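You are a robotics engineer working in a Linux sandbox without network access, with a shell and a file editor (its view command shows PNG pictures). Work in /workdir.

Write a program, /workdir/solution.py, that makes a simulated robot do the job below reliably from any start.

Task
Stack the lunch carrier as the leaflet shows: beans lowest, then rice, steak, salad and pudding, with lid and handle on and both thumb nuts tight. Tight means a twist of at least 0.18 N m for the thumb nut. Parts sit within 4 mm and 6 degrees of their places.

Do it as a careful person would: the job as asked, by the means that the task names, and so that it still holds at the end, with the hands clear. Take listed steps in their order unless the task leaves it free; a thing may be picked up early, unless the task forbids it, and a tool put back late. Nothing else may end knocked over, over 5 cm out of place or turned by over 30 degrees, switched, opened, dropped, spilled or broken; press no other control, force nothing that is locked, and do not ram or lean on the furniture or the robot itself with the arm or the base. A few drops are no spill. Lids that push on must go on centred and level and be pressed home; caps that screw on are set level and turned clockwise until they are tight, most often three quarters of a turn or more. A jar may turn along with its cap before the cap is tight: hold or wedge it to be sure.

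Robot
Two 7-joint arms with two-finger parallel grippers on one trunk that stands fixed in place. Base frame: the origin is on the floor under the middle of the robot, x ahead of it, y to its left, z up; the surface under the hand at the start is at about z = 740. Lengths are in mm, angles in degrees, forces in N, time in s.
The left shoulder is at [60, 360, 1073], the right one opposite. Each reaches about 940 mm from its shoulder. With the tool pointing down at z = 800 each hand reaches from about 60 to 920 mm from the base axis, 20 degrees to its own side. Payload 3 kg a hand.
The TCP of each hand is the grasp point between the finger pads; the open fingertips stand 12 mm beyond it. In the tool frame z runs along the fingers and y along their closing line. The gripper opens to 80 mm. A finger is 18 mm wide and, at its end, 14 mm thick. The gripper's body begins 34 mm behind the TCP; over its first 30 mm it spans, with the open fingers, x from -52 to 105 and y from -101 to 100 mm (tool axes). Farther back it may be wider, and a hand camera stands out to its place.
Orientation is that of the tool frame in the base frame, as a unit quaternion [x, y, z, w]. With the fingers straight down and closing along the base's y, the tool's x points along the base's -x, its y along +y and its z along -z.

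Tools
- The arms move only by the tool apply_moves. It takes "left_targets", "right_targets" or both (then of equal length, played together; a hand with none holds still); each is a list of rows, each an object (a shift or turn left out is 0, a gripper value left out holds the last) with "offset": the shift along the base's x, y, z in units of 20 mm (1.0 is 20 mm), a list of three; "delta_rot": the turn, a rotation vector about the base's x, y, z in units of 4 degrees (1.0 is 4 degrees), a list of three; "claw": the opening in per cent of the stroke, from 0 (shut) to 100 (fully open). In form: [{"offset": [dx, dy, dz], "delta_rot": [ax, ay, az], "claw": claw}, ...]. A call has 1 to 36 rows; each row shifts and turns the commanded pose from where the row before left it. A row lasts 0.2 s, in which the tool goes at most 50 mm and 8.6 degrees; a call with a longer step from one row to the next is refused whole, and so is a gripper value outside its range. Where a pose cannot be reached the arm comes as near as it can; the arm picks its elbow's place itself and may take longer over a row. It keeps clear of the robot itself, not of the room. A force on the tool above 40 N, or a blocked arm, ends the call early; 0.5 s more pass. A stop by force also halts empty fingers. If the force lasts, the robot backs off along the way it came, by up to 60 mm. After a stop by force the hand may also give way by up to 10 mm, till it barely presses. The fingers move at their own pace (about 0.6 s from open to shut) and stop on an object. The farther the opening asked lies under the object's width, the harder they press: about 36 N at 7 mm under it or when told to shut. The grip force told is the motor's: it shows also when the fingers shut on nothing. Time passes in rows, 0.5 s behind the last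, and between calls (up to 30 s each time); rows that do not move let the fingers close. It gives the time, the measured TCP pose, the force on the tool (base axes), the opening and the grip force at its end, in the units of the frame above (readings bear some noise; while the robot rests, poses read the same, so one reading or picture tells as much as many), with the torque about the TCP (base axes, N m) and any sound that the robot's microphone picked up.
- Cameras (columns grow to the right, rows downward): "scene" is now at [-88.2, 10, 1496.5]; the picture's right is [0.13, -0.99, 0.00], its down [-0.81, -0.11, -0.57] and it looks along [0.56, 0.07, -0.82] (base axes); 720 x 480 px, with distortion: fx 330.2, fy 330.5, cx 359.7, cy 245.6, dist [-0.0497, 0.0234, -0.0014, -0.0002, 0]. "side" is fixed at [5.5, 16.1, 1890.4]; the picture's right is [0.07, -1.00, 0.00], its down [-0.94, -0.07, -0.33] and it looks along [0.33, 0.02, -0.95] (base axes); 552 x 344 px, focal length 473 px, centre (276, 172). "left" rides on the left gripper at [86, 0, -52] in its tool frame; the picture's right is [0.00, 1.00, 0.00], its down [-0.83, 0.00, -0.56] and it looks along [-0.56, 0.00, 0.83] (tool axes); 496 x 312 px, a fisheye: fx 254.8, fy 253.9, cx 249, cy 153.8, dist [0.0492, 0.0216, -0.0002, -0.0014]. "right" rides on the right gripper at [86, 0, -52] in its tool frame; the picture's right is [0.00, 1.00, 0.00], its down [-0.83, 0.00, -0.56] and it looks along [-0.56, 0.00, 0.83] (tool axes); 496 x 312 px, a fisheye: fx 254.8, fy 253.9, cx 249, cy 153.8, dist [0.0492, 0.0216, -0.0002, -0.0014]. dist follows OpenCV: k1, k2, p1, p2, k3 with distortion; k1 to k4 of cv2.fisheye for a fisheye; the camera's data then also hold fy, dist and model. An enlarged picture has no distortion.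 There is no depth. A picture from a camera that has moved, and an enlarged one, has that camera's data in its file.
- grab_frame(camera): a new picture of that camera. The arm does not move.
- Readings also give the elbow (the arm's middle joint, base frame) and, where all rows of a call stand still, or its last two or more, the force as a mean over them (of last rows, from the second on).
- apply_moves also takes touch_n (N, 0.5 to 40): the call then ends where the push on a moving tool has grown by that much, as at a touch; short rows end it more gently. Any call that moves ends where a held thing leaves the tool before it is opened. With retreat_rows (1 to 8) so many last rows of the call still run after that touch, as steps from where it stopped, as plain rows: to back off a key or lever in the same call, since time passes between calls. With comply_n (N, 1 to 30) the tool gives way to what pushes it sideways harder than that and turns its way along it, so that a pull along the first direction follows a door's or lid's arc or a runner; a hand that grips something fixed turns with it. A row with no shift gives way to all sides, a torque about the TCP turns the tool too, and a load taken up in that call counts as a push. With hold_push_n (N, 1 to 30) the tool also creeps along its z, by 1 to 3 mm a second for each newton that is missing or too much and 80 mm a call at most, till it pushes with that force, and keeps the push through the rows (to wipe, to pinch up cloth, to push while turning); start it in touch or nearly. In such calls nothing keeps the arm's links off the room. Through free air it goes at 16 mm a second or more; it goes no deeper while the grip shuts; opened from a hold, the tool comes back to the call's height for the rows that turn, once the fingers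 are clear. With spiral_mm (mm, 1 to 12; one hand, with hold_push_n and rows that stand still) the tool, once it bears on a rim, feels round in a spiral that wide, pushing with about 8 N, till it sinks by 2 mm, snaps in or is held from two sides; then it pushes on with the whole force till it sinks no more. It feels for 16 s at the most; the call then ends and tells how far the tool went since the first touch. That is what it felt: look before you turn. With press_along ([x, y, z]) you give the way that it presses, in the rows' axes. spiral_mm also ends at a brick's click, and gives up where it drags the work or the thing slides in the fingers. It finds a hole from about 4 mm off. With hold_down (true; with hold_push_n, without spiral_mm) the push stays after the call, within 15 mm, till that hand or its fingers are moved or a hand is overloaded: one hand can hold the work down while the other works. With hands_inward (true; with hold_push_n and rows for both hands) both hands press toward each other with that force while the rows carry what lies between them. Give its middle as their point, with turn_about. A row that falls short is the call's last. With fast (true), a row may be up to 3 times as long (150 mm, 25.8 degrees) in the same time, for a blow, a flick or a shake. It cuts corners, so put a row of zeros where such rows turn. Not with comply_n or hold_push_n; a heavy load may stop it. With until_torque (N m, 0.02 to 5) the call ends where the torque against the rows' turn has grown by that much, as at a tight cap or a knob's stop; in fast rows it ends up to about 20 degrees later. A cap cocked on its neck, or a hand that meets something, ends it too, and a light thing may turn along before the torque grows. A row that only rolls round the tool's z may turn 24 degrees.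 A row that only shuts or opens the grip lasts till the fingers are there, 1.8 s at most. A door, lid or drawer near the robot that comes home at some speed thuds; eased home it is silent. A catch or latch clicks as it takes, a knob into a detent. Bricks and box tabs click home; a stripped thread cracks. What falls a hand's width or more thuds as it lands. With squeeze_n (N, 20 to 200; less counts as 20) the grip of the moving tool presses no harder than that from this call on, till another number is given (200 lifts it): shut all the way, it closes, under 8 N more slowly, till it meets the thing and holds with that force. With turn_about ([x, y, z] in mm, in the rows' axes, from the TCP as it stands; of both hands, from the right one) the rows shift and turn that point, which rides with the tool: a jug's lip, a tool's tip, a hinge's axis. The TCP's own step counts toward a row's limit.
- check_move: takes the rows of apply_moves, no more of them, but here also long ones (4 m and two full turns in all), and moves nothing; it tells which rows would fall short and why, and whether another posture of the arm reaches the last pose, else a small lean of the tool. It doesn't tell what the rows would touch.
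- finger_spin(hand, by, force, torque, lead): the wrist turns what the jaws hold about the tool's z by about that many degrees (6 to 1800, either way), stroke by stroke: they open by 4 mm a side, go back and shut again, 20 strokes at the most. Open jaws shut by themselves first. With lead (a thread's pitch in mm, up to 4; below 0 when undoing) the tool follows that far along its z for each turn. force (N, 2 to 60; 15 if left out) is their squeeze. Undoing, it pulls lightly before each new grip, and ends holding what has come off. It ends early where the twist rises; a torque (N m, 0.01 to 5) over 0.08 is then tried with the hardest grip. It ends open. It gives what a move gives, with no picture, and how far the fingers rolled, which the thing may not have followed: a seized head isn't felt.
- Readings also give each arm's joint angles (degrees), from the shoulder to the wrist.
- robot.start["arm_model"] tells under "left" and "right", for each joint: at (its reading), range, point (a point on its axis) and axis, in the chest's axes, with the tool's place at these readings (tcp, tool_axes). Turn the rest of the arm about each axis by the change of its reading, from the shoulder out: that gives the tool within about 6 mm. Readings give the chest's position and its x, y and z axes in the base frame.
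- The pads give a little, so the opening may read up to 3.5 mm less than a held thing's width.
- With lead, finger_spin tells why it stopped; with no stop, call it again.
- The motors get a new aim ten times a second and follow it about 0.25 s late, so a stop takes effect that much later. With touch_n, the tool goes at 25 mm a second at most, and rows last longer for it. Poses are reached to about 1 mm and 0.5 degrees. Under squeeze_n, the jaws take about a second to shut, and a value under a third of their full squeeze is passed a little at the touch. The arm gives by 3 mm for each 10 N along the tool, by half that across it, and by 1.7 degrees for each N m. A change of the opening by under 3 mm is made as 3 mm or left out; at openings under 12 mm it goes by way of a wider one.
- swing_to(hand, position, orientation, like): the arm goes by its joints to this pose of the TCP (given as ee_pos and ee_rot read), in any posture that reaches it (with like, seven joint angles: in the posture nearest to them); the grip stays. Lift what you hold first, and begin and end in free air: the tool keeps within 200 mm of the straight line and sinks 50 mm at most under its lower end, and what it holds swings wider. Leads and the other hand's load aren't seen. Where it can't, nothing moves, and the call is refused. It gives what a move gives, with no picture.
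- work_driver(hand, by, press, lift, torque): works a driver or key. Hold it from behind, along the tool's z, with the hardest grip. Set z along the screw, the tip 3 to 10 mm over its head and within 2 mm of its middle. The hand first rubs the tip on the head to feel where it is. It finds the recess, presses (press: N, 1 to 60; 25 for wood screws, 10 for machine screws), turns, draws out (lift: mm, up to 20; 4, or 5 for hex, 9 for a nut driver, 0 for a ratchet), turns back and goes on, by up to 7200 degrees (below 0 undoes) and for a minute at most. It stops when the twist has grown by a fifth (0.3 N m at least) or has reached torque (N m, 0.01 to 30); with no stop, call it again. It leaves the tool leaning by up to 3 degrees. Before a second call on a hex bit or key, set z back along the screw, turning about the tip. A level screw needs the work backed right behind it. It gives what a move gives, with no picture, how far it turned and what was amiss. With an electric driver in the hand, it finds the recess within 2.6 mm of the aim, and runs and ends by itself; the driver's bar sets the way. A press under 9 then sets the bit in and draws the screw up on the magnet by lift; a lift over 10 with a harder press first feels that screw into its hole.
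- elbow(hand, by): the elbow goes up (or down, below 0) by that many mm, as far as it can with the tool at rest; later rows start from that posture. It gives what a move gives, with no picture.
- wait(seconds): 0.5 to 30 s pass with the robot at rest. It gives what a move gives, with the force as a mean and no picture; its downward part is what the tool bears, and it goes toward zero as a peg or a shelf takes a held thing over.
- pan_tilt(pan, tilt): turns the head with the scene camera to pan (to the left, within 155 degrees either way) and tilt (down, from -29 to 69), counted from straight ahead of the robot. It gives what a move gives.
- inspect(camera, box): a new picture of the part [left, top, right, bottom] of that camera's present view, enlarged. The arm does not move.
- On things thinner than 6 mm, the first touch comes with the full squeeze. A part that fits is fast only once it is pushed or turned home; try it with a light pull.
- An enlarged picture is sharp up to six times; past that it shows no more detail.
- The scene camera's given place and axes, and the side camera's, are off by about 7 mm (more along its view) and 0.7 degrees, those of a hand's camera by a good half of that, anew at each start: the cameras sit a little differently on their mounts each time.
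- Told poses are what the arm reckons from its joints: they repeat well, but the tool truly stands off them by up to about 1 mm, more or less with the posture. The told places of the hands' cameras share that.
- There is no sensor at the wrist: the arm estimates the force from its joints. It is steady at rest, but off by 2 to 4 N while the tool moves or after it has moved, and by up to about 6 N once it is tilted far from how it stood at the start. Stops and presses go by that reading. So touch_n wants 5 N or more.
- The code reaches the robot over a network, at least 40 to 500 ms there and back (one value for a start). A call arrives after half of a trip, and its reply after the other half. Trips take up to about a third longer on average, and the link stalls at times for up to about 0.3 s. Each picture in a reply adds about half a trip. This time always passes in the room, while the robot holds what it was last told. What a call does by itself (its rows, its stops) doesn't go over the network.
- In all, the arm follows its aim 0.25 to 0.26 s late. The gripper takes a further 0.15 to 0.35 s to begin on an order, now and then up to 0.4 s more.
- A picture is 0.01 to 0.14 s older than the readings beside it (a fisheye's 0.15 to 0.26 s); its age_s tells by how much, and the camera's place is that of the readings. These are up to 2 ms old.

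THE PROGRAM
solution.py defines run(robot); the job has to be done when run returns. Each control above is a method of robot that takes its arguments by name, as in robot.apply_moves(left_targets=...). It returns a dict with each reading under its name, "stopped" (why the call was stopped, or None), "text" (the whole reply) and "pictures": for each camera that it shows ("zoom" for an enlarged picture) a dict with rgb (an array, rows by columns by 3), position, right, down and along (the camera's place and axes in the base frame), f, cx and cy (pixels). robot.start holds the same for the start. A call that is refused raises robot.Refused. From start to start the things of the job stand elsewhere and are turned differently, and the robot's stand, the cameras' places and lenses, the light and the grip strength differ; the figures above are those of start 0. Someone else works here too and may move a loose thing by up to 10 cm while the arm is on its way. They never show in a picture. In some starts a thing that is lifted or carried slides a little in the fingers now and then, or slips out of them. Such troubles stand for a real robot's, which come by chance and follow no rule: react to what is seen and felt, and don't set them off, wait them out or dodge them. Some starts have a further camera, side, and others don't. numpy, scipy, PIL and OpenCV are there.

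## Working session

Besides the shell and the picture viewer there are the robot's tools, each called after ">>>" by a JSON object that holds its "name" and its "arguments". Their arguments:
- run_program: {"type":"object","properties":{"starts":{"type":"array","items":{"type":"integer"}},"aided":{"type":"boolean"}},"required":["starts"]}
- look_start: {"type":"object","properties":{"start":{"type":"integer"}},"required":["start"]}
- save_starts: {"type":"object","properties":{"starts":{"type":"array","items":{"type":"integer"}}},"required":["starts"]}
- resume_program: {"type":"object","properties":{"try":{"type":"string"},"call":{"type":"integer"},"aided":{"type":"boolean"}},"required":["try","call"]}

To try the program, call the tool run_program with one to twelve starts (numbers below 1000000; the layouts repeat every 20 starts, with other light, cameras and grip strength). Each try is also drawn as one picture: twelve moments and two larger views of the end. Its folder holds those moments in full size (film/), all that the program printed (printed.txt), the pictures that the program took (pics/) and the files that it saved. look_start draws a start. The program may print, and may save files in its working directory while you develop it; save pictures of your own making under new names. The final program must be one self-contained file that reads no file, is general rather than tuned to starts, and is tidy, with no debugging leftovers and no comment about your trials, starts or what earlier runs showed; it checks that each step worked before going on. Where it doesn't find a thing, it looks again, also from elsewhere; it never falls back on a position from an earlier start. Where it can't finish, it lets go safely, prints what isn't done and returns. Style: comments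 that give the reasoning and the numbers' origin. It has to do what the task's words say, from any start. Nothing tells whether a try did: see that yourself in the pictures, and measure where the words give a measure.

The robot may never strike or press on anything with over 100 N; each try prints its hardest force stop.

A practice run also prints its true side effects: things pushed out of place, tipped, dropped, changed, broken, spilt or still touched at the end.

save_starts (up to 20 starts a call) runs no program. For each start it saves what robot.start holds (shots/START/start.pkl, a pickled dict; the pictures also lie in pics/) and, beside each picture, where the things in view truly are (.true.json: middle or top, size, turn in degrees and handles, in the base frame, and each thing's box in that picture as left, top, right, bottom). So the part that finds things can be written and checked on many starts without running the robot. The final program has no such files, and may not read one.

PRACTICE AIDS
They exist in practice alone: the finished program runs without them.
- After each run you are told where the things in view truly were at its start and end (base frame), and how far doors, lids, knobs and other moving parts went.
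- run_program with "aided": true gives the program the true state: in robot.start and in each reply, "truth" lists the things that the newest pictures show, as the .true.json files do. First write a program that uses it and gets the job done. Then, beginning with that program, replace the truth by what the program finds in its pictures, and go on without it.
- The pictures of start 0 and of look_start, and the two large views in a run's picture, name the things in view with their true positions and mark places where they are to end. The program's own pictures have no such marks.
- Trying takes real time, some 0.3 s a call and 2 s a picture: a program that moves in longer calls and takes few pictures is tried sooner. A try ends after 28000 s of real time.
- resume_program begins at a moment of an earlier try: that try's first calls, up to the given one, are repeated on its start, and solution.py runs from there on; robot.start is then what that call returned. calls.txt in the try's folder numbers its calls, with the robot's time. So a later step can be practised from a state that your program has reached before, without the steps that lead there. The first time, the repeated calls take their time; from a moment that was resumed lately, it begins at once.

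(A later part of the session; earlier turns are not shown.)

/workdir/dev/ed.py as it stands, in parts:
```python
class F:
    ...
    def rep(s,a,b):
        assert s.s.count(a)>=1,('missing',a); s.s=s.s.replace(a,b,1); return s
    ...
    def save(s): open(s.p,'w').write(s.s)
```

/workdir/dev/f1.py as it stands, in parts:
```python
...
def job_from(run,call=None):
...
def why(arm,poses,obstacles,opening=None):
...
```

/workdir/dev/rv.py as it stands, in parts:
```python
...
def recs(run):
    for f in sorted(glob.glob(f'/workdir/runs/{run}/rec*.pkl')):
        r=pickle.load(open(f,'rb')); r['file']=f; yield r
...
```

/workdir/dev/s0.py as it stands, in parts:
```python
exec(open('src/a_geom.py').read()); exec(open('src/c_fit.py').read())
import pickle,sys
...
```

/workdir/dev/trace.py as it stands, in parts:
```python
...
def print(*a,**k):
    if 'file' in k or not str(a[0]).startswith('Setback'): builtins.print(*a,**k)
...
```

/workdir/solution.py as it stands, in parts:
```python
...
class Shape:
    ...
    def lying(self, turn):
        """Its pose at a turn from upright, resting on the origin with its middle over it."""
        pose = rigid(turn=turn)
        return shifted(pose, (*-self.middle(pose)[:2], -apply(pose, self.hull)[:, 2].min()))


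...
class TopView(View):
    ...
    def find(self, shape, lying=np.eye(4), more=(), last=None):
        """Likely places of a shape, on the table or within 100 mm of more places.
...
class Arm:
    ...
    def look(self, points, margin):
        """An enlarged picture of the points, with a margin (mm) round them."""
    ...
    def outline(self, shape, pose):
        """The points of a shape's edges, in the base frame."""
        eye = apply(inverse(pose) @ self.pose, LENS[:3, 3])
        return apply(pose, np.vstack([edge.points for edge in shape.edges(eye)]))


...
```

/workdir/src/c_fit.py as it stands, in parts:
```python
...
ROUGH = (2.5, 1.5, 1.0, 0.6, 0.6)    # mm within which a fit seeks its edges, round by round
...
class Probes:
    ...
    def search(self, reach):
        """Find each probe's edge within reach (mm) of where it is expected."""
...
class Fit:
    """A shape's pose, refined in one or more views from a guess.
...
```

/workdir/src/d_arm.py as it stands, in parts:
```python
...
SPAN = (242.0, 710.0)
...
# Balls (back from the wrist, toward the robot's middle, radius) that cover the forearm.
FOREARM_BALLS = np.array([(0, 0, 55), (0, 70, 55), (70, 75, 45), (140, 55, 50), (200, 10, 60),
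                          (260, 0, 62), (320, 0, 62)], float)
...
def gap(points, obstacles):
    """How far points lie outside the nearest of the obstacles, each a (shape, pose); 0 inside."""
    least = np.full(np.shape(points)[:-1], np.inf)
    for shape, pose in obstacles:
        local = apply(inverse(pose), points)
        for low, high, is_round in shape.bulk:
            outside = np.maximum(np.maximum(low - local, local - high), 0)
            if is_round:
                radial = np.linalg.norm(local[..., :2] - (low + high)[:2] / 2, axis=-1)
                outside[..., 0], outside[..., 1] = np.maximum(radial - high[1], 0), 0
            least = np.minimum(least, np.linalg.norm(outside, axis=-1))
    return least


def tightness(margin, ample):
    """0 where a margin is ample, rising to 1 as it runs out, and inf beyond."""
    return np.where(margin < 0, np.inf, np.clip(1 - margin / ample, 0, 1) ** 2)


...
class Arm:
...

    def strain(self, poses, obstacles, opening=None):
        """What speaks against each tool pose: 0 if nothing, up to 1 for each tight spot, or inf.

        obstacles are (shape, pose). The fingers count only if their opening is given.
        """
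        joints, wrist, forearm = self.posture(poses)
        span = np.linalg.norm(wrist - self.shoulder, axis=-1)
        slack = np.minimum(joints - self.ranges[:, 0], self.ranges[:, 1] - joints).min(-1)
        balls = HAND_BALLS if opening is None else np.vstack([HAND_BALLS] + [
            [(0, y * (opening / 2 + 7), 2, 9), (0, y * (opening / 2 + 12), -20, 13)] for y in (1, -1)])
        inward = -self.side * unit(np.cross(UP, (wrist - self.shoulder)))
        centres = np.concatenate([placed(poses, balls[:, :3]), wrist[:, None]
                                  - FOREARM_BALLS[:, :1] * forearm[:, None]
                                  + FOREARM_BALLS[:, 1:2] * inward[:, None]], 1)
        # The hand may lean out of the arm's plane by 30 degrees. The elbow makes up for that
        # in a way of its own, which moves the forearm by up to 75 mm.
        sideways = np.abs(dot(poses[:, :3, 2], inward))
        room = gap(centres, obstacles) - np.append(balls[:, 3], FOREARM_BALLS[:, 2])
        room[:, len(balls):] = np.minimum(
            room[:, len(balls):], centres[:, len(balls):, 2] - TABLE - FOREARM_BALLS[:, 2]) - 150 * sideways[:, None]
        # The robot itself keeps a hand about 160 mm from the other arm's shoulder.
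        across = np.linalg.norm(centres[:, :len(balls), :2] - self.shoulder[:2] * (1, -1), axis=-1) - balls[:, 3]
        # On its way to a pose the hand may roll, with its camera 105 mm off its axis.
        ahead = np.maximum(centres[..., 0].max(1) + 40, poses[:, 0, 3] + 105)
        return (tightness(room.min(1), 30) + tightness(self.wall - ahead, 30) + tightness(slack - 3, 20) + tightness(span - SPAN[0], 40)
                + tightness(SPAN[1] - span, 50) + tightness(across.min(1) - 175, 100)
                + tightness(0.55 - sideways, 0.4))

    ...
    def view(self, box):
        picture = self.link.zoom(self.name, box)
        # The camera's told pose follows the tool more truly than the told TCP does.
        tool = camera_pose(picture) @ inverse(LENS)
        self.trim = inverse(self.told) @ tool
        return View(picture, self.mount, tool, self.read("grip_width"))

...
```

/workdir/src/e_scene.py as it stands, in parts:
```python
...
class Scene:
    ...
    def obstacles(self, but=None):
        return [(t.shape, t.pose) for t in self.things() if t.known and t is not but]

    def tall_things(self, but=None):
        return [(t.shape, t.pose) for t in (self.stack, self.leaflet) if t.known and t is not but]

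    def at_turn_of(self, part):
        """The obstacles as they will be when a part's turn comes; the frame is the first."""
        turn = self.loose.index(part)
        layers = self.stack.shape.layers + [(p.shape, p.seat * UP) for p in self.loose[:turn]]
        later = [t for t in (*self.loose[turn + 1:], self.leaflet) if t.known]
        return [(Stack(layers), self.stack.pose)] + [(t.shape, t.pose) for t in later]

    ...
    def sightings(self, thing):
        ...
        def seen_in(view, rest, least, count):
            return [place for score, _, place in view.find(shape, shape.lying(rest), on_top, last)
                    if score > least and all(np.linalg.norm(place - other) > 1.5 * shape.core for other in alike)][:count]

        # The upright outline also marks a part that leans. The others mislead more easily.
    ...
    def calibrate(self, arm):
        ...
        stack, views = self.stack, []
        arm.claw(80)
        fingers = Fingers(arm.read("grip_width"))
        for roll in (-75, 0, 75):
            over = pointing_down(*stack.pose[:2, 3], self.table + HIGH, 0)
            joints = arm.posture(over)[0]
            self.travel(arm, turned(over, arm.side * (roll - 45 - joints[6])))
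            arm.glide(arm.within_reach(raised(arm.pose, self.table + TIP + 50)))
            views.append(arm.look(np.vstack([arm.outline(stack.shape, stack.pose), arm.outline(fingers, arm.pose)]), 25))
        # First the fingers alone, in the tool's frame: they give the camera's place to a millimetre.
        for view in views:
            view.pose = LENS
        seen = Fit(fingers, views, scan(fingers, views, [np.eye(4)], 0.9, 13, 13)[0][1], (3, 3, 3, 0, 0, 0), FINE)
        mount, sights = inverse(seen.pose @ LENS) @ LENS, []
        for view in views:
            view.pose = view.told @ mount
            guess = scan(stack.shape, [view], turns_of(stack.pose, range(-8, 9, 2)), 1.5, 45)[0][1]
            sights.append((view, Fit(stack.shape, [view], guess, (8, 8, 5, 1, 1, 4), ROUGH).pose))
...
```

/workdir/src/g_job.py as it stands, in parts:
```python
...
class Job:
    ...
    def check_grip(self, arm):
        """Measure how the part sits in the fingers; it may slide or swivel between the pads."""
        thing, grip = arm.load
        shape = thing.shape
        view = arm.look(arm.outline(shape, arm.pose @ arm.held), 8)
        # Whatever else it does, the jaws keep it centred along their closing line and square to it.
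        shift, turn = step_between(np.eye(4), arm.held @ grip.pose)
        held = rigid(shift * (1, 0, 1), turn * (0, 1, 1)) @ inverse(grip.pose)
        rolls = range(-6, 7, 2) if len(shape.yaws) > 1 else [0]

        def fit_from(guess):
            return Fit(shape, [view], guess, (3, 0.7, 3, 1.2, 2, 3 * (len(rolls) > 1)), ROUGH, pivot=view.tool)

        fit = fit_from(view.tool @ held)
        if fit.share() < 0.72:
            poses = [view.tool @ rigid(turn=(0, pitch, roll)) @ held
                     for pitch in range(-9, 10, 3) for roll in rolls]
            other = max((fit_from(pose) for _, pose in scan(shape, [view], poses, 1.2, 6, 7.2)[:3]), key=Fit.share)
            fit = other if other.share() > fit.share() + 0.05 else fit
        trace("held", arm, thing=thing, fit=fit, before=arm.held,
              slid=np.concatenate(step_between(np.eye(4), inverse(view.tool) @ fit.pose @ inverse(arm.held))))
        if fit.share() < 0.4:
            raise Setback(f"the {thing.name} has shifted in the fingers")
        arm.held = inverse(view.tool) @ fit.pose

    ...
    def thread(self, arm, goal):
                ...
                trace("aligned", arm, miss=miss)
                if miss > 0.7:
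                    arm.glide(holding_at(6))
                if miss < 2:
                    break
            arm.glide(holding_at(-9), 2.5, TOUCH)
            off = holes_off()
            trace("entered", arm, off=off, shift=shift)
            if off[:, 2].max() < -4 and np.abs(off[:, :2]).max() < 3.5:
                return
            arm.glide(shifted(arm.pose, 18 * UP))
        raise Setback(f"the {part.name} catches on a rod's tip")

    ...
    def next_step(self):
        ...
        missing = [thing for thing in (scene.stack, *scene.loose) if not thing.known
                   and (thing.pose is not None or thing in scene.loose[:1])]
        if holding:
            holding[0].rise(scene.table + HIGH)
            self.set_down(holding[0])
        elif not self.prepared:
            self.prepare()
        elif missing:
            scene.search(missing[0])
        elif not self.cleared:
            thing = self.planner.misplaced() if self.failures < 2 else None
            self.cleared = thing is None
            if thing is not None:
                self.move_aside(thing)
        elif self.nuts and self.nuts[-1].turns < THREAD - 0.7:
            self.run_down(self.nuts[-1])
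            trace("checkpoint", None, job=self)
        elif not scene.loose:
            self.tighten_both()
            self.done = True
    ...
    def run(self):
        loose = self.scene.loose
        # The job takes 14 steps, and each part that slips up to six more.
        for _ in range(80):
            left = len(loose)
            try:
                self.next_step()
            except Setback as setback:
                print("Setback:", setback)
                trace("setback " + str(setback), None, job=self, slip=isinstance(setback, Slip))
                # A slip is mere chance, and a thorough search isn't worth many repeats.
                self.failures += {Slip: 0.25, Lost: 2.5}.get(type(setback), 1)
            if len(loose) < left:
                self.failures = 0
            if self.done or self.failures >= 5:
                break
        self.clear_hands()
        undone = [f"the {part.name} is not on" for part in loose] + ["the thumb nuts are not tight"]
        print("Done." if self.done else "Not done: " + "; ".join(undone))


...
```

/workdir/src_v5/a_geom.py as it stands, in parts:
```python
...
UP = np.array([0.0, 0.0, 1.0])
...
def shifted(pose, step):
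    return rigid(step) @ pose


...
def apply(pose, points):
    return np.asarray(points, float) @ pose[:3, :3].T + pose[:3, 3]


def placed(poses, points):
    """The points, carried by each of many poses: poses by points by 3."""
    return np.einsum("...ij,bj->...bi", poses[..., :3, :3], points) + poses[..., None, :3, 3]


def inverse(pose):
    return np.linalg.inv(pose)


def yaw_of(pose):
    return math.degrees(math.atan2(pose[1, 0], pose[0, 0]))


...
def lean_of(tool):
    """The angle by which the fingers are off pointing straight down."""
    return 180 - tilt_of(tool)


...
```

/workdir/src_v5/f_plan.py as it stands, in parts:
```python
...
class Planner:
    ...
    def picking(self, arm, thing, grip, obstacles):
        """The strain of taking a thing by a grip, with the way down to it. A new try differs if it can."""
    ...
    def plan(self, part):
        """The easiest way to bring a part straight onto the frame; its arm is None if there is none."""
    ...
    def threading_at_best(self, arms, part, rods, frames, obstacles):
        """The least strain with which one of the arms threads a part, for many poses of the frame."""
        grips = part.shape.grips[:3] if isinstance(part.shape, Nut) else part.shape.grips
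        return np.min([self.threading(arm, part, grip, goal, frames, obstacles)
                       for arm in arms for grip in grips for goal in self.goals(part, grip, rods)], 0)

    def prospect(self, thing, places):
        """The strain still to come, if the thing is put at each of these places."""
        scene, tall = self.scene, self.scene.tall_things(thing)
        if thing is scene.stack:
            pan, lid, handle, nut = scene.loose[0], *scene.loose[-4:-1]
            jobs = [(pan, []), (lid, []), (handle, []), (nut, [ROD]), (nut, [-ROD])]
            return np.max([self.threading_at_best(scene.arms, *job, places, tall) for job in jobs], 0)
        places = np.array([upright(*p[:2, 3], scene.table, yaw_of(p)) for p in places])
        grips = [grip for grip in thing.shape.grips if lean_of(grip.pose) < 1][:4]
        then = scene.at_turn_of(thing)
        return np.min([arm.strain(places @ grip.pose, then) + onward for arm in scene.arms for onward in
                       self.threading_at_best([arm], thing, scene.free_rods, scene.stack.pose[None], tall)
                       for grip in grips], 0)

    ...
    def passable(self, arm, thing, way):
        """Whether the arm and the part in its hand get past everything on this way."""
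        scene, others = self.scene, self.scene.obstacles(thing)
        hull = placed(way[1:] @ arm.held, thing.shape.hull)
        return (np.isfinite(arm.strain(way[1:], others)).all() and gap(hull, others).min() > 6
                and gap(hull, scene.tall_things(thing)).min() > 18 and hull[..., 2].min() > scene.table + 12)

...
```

```bash
cd /workdir && export OMP_NUM_THREADS=1; cp -r src src_v6; (timeout 1500 python3 dev/p0.py 0 1 2 3 4 5 6 7 8 9 > /tmp/p0_old_a.txt 2>&1 &) ; sleep 3; cat dev/ed.py; cat > /tmp/e.py <<'E'
import sys; sys.path.insert(0,'dev')
from ed import F
f=F('src/a_geom.py')
f.rep('''    """The points, carried by each of many poses: poses by points by 3."""
    return np.einsum("...ij,bj->...bi", poses[..., :3, :3], points) + poses[..., None, :3, 3]''',
'''    """The points, carried by each of many poses: poses by points by 3."""
    return np.asarray(points, float) @ np.swapaxes(poses[..., :3, :3], -1, -2) + poses[..., None, :3, 3]''')
f.save()
f=F('src/d_arm.py')
f.rep('''    """How far points lie outside the nearest of the obstacles, each a (shape, pose); 0 inside."""
    least = np.full(np.shape(points)[:-1], np.inf)
    for shape, pose in obstacles:
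        local = apply(inverse(pose), points)
''','''    """How far points lie outside the nearest of the obstacles; 0 inside.

    An obstacle is a shape with its pose, or with one pose for each row of the points.
    """
    least = np.full(np.shape(points)[:-1], np.inf)
    for shape, pose in obstacles:
        local = (apply if pose.ndim == 2 else placed)(inverse(pose), points)
''')
f.rep('''(0, 0, 55), (0, 70, 55), (70, 75, 45)''','''(0, 0, 55), (0, 70, 60), (70, 75, 48)''')
f.rep('''    def strain(self, poses, obstacles, opening=None):
        """What speaks against each tool pose: 0 if nothing, up to 1 for each tight spot, or inf.

        obstacles are (shape, pose). The fingers count only if their opening is given.
        """''','''    def strain(self, poses, obstacles, opening=None, berth=0.0):
        """What speaks against each tool pose: 0 if nothing, up to 1 for each tight spot, or inf.

        The arm has to stay berth mm from the obstacles; the fingers too, if their opening is given.
        """''')
f.rep('''        return (tightness(room.min(1), 30) + tightness(self.wall - ahead, 30) + tightness(slack - 3, 20) + tightness(span - SPAN[0], 40)
                + tightness(SPAN[1] - span, 50) + tightness(across.min(1) - 175, 100)
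                + tightness(0.55 - sideways, 0.4))''','''        return (tightness(room.min(1) - berth, 30) + tightness(self.wall - ahead, 30)
                + tightness(slack - 3, 20) + tightness(span - SPAN[0], 40) + tightness(SPAN[1] - span, 50)
                + tightness(across.min(1) - 175, 100) + tightness(0.55 - sideways, 0.4))''')
f.save()
f=F('src/f_plan.py')
f.rep('''            return np.max([self.threading_at_best(scene.arms, *job, places, tall) for job in jobs], 0)''',
'''            # Its own rods may be in the forearm's way.
            tall.append((thing.shape, places))
            return np.max([self.threading_at_best(scene.arms, *job, places, tall) for job in jobs], 0)''')
f.rep('''        return (np.isfinite(arm.strain(way[1:], others)).all() and gap(hull, others).min() > 6''',
'''        # A swing keeps to its arc only within 10 mm.
        return (np.isfinite(arm.strain(way[1:], others, berth=15)).all() and gap(hull, others).min() > 6''')
f.save()
f=F('src/g_job.py')
f.rep('''        rolls = range(-6, 7, 2) if len(shape.yaws) > 1 else [0]

        def fit_from(guess):
            return Fit(shape, [view], guess, (3, 0.7, 3, 1.2, 2, 3 * (len(rolls) > 1)), ROUGH, pivot=view.tool)
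''','''        rolls = range(-6, 7, 2) if len(shape.yaws) > 1 else [0]
        sigma = 3, 0.7, 3, 1.2, 2, 3 * (len(rolls) > 1)
        # The handle's post may hide part of a nut.
        screens = self.scene.tall_things(thing)

        def fit_from(guess):
            return Fit(shape, [view], guess, sigma, ROUGH, screens, view.tool)
''')
f.rep('''np.abs(off[:, :2]).max() < 3.5:''','''np.abs(off[:, :2]).max() < 5:''')
f.rep('''            scene.search(missing[0])
''','''            scene.search(missing[0])
            # While the frame is empty, what was moved may call for clearing anew.
            self.cleared &= len(scene.stack.shape.layers) > 1
''')
f.save()
E
python3 /tmp/e.py && timeout 500 python3 dev/p0.py 15 12 14 2 > /tmp/p0_new_x.txt; cat /tmp/p0_new_x.txt /tmp/p0_old_a.txt
```

```text
class F:
    def __init__(s,p): s.p='/workdir/'+p; s.s=open(s.p).read()
    def rep(s,a,b):
        assert s.s.count(a)>=1,('missing',a); s.s=s.s.replace(a,b,1); return s
    def span(s,a,z,b):
        i=s.s.index(a); j=s.s.index(z,i) if z else len(s.s); s.s=s.s[:i]+b+s.s[j:]; return s
    def save(s): open(s.p,'w').write(s.s)
15 [move frame l lean0 [ 376. -258.]->[ 450. -250.] 104->93 tilt 0 c0.4 115s] 117s bea l0.1/185/0.9 ric r0.6/185/0.2 ste r0.0/185/0.2 sal r0.2/185/0.2 pud l0.1/230/0.5 lid r1.2/185/0.4 han r0.0/185/0.0 fir l2.4/h247/0.8 sec r0.4/110/0.5 132.7
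12 [move bean  l lean0 [549. 416.]->[500. 325.] -35->-30 tilt 0 c0.5 4s] [move secon l lean20 [ 268. -347.]->[ 400. -300.] 136->-108 tilt 0 c0.6 5s] 13s bea r0.2/h398/0.3 ric r0.0/185/0.3 ste r0.0/280/0.1 sal r0.7/280/0.1 pud r0.0/230/0.0 lid r0.1/185/0.3 han l0.1/185/0.0 fir l0.9/110/0.0 sec l0.4/230/0.0 27.4
14 [move frame l lean0 [740.  39.]->[725.  50.] -170->65 tilt 0 c0.2 12s] 15s bea l0.1/145/0.5 ric l0.0/h150/0.2 ste l0.1/185/0.0 sal l0.1/185/0.0 pud l0.0/185/0.0 lid r0.9/185/0.0 han l0.1/145/0.0 fir l0.3/230/0.0 sec l0.3/110/0.0 31.8
 2 2s bea l0.1/185/1.0 ric r0.1/185/0.2 ste r0.1/145/0.6 sal l0.8/185/0.5 pud l0.1/230/0.2 lid r0.1/185/0.2 han l0.1/230/0.0 fir l0.4/280/0.0 sec l1.5/145/0.0 17.4
 0 3s bea l0.7/145/0.7 ric l0.1/185/0.1 ste r0.1/185/0.1 sal l0.3/185/0.2 pud l0.0/185/0.0 lid r0.1/185/0.0 han r1.6/185/0.1 fir r0.4/110/0.0 sec l0.5/280/0.0 25.4
 1 3s bea l0.1/230/0.0 ric r0.1/230/0.1 ste r0.1/230/0.0 sal l0.2/230/0.0 pud r0.1/145/0.5 lid l0.6/230/0.0 han r0.1/230/0.0 fir r0.4/230/0.0 sec r0.8/110/0.0 23.9
 2 3s bea l0.1/145/1.0 ric r0.1/185/0.2 ste r0.1/145/0.6 sal l0.8/185/0.5 pud l0.1/230/0.2 lid r0.1/185/0.2 han l0.1/230/0.0 fir l0.4/280/0.0 sec l1.5/145/0.0 25.3
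 3 3s bea l0.1/145/1.0 ric l0.1/230/0.1 ste l0.0/230/0.1 sal r0.9/280/0.2 pud r0.0/230/0.3 lid r0.1/230/0.1 han r0.0/145/0.0 fir l0.4/145/0.0 sec l0.6/145/0.0 22.1
 4 2s bea l0.1/145/1.0 ric r0.1/185/0.6 ste r0.2/185/0.3 sal l0.4/185/0.3 pud l0.0/230/0.0 lid r0.3/230/0.5 han r0.0/110/0.5 fir r0.3/110/0.1 sec l0.4/280/0.3 17.8
 5 [move bean  l lean0 [571. 481.]->[400. -50.] -6->130 tilt 0 c3.4 5s] 8s bea r1.5/h160/0.6 ric l1.0/185/0.2 ste r0.4/230/0.0 sal l0.1/230/0.0 pud l0.1/185/0.1 lid r0.3/185/0.2 han l0.2/185/0.0 fir l1.1/145/0.2 sec r0.4/145/0.0 28.9
 6 3s bea l0.1/145/1.0 ric l0.1/185/0.4 ste r0.1/185/0.4 sal l0.1/185/0.4 pud l0.0/185/0.0 lid r0.1/185/0.3 han r0.1/110/0.5 fir r0.3/230/0.0 sec l0.4/110/0.0 23.9
 7 3s bea l0.7/110/1.0 ric l0.1/h270/0.2 ste l0.0/185/0.2 sal l0.1/185/0.2 pud l0.0/230/0.0 lid r0.1/185/0.4 han r0.0/145/0.0 fir l1.7/230/0.0 sec r0.4/110/0.0 23.1
```

```bash
cd /workdir && export OMP_NUM_THREADS=1; cat > dev/f4.py <<'E'
from f1 import *
j=job_from('028_start42',507); s=j.scene; P=j.planner
part=s.loose[0]; print(part.pose[:3,3]); 
for k in range(3):
    p=P.plan(part); a=p.arm; tool=part.pose@p.grip.pose
    print(a.name,p.strain,yaw_of(tool),lean_of(tool),why(a,np.array([tool,shifted(tool,130*UP)]),s.obstacles(part)))
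    part.tries.append((a,p.grip))
part.tries=[]
for g in part.shape.grips:
    tool=part.pose@g.pose
    st=P.picking(a,part,g,s.at_turn_of(part))
    if st<np.inf: print(round(st,2),round(yaw_of(tool)),round(lean_of(tool)),why(a,np.array([tool]),s.obstacles(part)))
E
timeout 300 python3 dev/f4.py; cat /tmp/p0_old_a.txt | tail -2;  grep -n "located l second" runs/028_start42/trace.txt | cut -c1-50; python3 - <<'E'
import sys; sys.path.insert(0,'/workdir/dev')
from rv import *
for r in recs('028_start42'):
    if r['call'] in (522,524,565,567): t=r['views'][0]['tool']; print(r['call'],t[:3,3].round(),round(yaw_of(t)),round(lean_of(t)))
E
```

```text
[ 307.02622047 -381.32343901  739.17160745]
left 1.7041723210847646 -30.000000000000004 0.0 {'span': [702, 694], 'slack': [28, 42], 'j': [1, 1], 'room': [319, 319], 'fore': [229, 280], 'across': [195, 195], 'wall': [451, 451], 'side': [0, 0]}
left 1.9032646679126042 0.0 0.0 {'span': [702, 694], 'slack': [28, 42], 'j': [1, 1], 'room': [321, 321], 'fore': [229, 280], 'across': [191, 191], 'wall': [442, 442], 'side': [0, 0]}
left 2.181470462031326 29.999999999999996 0.0 {'span': [702, 694], 'slack': [28, 42], 'j': [1, 1], 'room': [338, 338], 'fore': [229, 280], 'across': [183, 183], 'wall': [451, 451], 'side': [0, 0]}
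1.42 0 0 {'span': [702], 'slack': [28], 'j': [1], 'room': [321], 'fore': [229], 'across': [191], 'wall': [442], 'side': [0]}
1.57 30 0 {'span': [702], 'slack': [28], 'j': [1], 'room': [338], 'fore': [229], 'across': [183], 'wall': [451], 'side': [0]}
1.7 30 10 {'span': [697], 'slack': [30], 'j': [1], 'room': [332], 'fore': [212], 'across': [194], 'wall': [443], 'side': [17]}
1.36 -30 0 {'span': [702], 'slack': [28], 'j': [1], 'room': [319], 'fore': [229], 'across': [195], 'wall': [451], 'side': [0]}
 8 2s bea l0.1/185/0.7 ric l0.1/185/0.5 ste r0.6/145/0.5 sal l0.1/185/0.6 pud l0.0/230/0.0 lid r0.7/185/0.5 han r0.0/145/0.3 fir r0.3/h213/0.0 sec l1.3/110/0.0 22.3
 9 3s bea l1.2/185/0.4 ric r0.2/185/0.2 ste l0.1/185/0.1 sal l0.0/185/0.1 pud l0.0/230/0.0 lid r0.3/185/0.2 han l0.1/185/0.1 fir l0.3/110/0.1 sec l0.9/185/0.0 23.5
196:522 t786/1988 located l second thumb nut share
198:524 t788/1992 located l second thumb nut share
206:565 t855/2119 located l second thumb nut share
207:567 t857/2123 located l second thumb nut share
250:643 t955/2379 located l second thumb nut share
251:645 t957/2381 located l second thumb nut share
522 [ 306. -377.  938.] -30 0
524 [ 306. -377.  938.] -30 0
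565 [ 317. -375.  884.] 0 0
567 [ 317. -376.  798.] 0 0
```

```bash
cd /workdir && export OMP_NUM_THREADS=1; (timeout 550 python3 dev/p0.py 0 1 3 4 5 6 7 8 > /tmp/pa.txt 2>&1 &) ; timeout 550 python3 dev/p0.py 9 10 11 13 16 17 18 19 > /tmp/pb.txt 2>&1; sleep 5; cat /tmp/pa.txt /tmp/pb.txt; awk 'length>120{print FILENAME": "FNR": "length}' src/*.py; cat dev/strip.py
```

```text
 0 4s bea l0.9/145/0.7 ric l0.2/185/0.1 ste r0.1/185/0.1 sal l0.3/230/0.5 pud l0.0/230/0.0 lid r0.1/230/0.0 han r1.6/185/0.1 fir r0.4/110/0.0 sec l0.5/280/0.0 28.6
 1 3s bea l0.1/230/0.0 ric r0.1/230/0.1 ste r0.1/h215/0.8 sal l0.2/230/0.0 pud r0.1/145/0.5 lid l0.6/230/0.0 han r0.1/230/0.0 fir r0.4/280/0.0 sec r0.8/110/0.0 24.8
 3 3s bea l0.1/145/1.0 ric l0.1/230/0.1 ste l0.0/230/0.1 sal r0.9/280/0.2 pud r0.0/230/0.3 lid r0.1/230/0.1 han r0.0/145/0.0 fir l0.4/185/0.0 sec l0.6/185/0.0 28.9
 4 4s bea l0.1/145/1.0 ric r0.1/230/0.5 ste r0.2/185/0.3 sal l0.4/185/0.3 pud l0.0/230/0.0 lid r0.3/230/0.5 han r0.0/145/0.5 fir r0.3/110/0.1 sec l0.4/280/0.3 28.3
 9 4s bea l1.5/185/0.4 ric r0.3/185/0.2 ste l0.1/185/0.1 sal l0.0/185/0.1 pud l0.0/230/0.0 lid r0.3/185/0.2 han l0.1/185/0.1 fir l0.3/145/0.0 sec l0.9/230/0.0 27.1
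10 3s bea l0.9/110/1.0 ric r0.3/185/0.3 ste r0.0/145/0.8 sal l0.1/230/0.5 pud l0.0/230/0.0 lid r0.2/230/0.0 han r0.0/230/0.0 fir r0.3/145/0.0 sec r0.6/h143/0.8 25.7
11 [move handl r lean20 [ 491. -247.]->[ 625. -325.] 174->154 tilt 0 c0.4 5s] 10s bea l0.1/185/0.6 ric r0.9/185/0.3 ste r0.0/185/0.4 sal r0.0/145/0.5 pud r0.0/185/0.0 lid r0.1/280/0.0 han r0.0/145/0.1 fir r0.3/185/0.1 sec r0.3/280/0.2 30.7
13 3s bea l0.1/110/1.0 ric l0.6/185/0.3 ste r0.1/185/0.6 sal l0.7/280/0.5 pud l0.0/185/0.0 lid r0.1/185/0.3 han r1.3/280/0.4 fir l0.4/145/0.2 sec r0.4/230/0.0 26.9
16 3s bea l1.4/110/1.0 ric r0.1/145/0.5 ste l0.5/h260/0.7 sal l0.1/230/1.0 pud l0.0/230/0.1 lid r0.2/185/0.6 han r0.0/145/0.0 fir l0.4/185/0.0 sec l0.5/h88/0.6 23.9
17 3s bea l0.1/145/1.0 ric l0.7/230/0.2 ste r0.4/145/0.5 sal l0.4/185/0.5 pud l0.0/230/0.0 lid r0.2/280/0.1 han r0.6/h188/0.5 fir r0.3/h172/0.8 sec r0.3/230/0.0 25.0
18 3s bea l0.1/110/1.0 ric l0.1/280/0.6 ste l0.0/185/0.4 sal l0.1/185/0.4 pud l0.0/230/0.0 lid r0.2/185/0.5 han r0.0/145/0.0 fir r0.3/185/0.0 sec l0.6/185/0.0 25.2
19 2s bea l0.1/185/1.0 ric l0.0/185/0.3 ste l0.3/185/0.6 sal l0.0/185/0.6 pud l0.1/185/0.0 lid l0.1/280/0.3 han l0.0/145/0.5 fir r1.1/h206/0.3 sec l0.4/145/0.0 26.6
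src/e_scene.py: 139: 122
src/e_scene.py: 244: 121
import ast,glob
s=''.join(open(f).read() for f in sorted(glob.glob('/workdir/src/*.py')))
drop=set()
for n in ast.walk(ast.parse(s)):
    if isinstance(n,ast.Expr) and isinstance(n.value,ast.Call) and getattr(n.value.func,'id','')=='trace': drop|=set(range(n.lineno,n.end_lineno+1))
import re
out='\n'.join(l for k,l in enumerate(s.split('\n'),1) if k not in drop)
print(re.sub(r'\n{4,}','\n\n\n',out).rstrip())
```

```bash
cd /workdir && export OMP_NUM_THREADS=1; cat > /tmp/e.py <<'E'
import sys; sys.path.insert(0,'dev')
from ed import F
f=F('src/e_scene.py')
f.rep('''            return [place for score, _, place in view.find(shape, shape.lying(rest), on_top, last)
                    if score > least and all(np.linalg.norm(place - other) > 1.5 * shape.core for other in alike)][:count]
''','''            return [place for score, _, place in view.find(shape, shape.lying(rest), on_top, last) if score > least
                    and all(np.linalg.norm(place - other) > 1.5 * shape.core for other in alike)][:count]
''')
f.rep('''            views.append(arm.look(np.vstack([arm.outline(stack.shape, stack.pose), arm.outline(fingers, arm.pose)]), 25))
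''','''            both = np.vstack([arm.outline(stack.shape, stack.pose), arm.outline(fingers, arm.pose)])
            views.append(arm.look(both, 25))
''')
f.save()
f=F('src/g_job.py')
f.rep('''            except Setback as setback:
                print("Setback:", setback)
''','''            except (Setback, ValueError, cv2.error) as setback:    # a blank picture may upset the arithmetic
                print("Setback:", setback)
''')
f.save()
E
python3 /tmp/e.py && ./build.sh && wc -l solution.py && sed -n 1,30p solution.py && ls src; cat /tmp/pa.txt | tail -4
```

```text
2021 solution.py
import collections
import contextlib
import itertools
import math

import cv2
import numpy as np
from scipy import ndimage
from scipy.spatial.transform import Rotation

# --------------------------------------------------------------------------------------------
# Poses: 4 x 4 matrices, in mm and degrees
# --------------------------------------------------------------------------------------------

UP = np.array([0.0, 0.0, 1.0])


def rigid(position=(0, 0, 0), turn=(0, 0, 0)):
    """The pose at a position, turned by a rotation vector."""
    pose = np.eye(4)
    pose[:3, :3] = cv2.Rodrigues(np.radians(np.asarray(turn, float)))[0]
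    pose[:3, 3] = position
    return pose


def upright(x, y, z, yaw):
    return rigid((x, y, z), (0, 0, yaw))


def pointing_down(x, y, z, yaw):
a_geom.py
b_shapes.py
c_fit.py
d_arm.py
e_scene.py
f_plan.py
g_job.py
 3 3s bea l0.1/145/1.0 ric l0.1/230/0.1 ste l0.0/230/0.1 sal r0.9/280/0.2 pud r0.0/230/0.3 lid r0.1/230/0.1 han r0.0/145/0.0 fir l0.4/185/0.0 sec l0.6/185/0.0 28.9
 4 4s bea l0.1/145/1.0 ric r0.1/230/0.5 ste r0.2/185/0.3 sal l0.4/185/0.3 pud l0.0/230/0.0 lid r0.3/230/0.5 han r0.0/145/0.5 fir r0.3/110/0.1 sec l0.4/280/0.3 28.3
 5 [move frame r lean0 [323. 114.]->[350. 100.] -135->-92 tilt 0 c0.2 94s] 98s bea l0.8/185/0.7 ric r1.0/h269/0.4 ste r0.4/185/0.3 sal l0.1/185/0.3 pud l0.2/185/0.0 lid r0.2/185/0.5 han l0.1/185/0.1 fir l0.9/185/0.0 sec r0.7/280/0.0 118.3
 6 3s bea l0.1/185/1.0 ric r0.1/185/0.5 ste r0.0/185/0.4 sal l0.1/185/0.4 pud l0.0/185/0.0 lid r0.1/185/0.3 han r0.1/145/0.4 fir r0.3/230/0.0 sec l0.4/110/0.0 24.2
```

```bash
cd /workdir && export OMP_NUM_THREADS=1; cat > /tmp/e.py <<'E'
import sys; sys.path.insert(0,'dev')
from ed import F
f=F('src/a_geom.py')
f.rep('''import collections
''','''"""Stack a lunch carrier: five pans, lid and handle onto the frame's two rods, then both thumb nuts.

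The scene camera finds the parts by their outlines and colours. The hands' cameras are
calibrated on the frame; they measure each part before it is taken, in the fingers and on the
rods. One hand works at a time, and what no hand can bring straight to the frame is moved first.
A step that fails its check raises a Setback, and the job goes on from how things then lie.
"""
import collections
''')
f.save()
E
python3 /tmp/e.py && ./build.sh && python3 -m pyflakes solution.py; grep -n "trace\|start [0-9]\|trial" solution.py; cp solution.py sol_v7.py
```

```text
python3.13: No module named pyflakes
```

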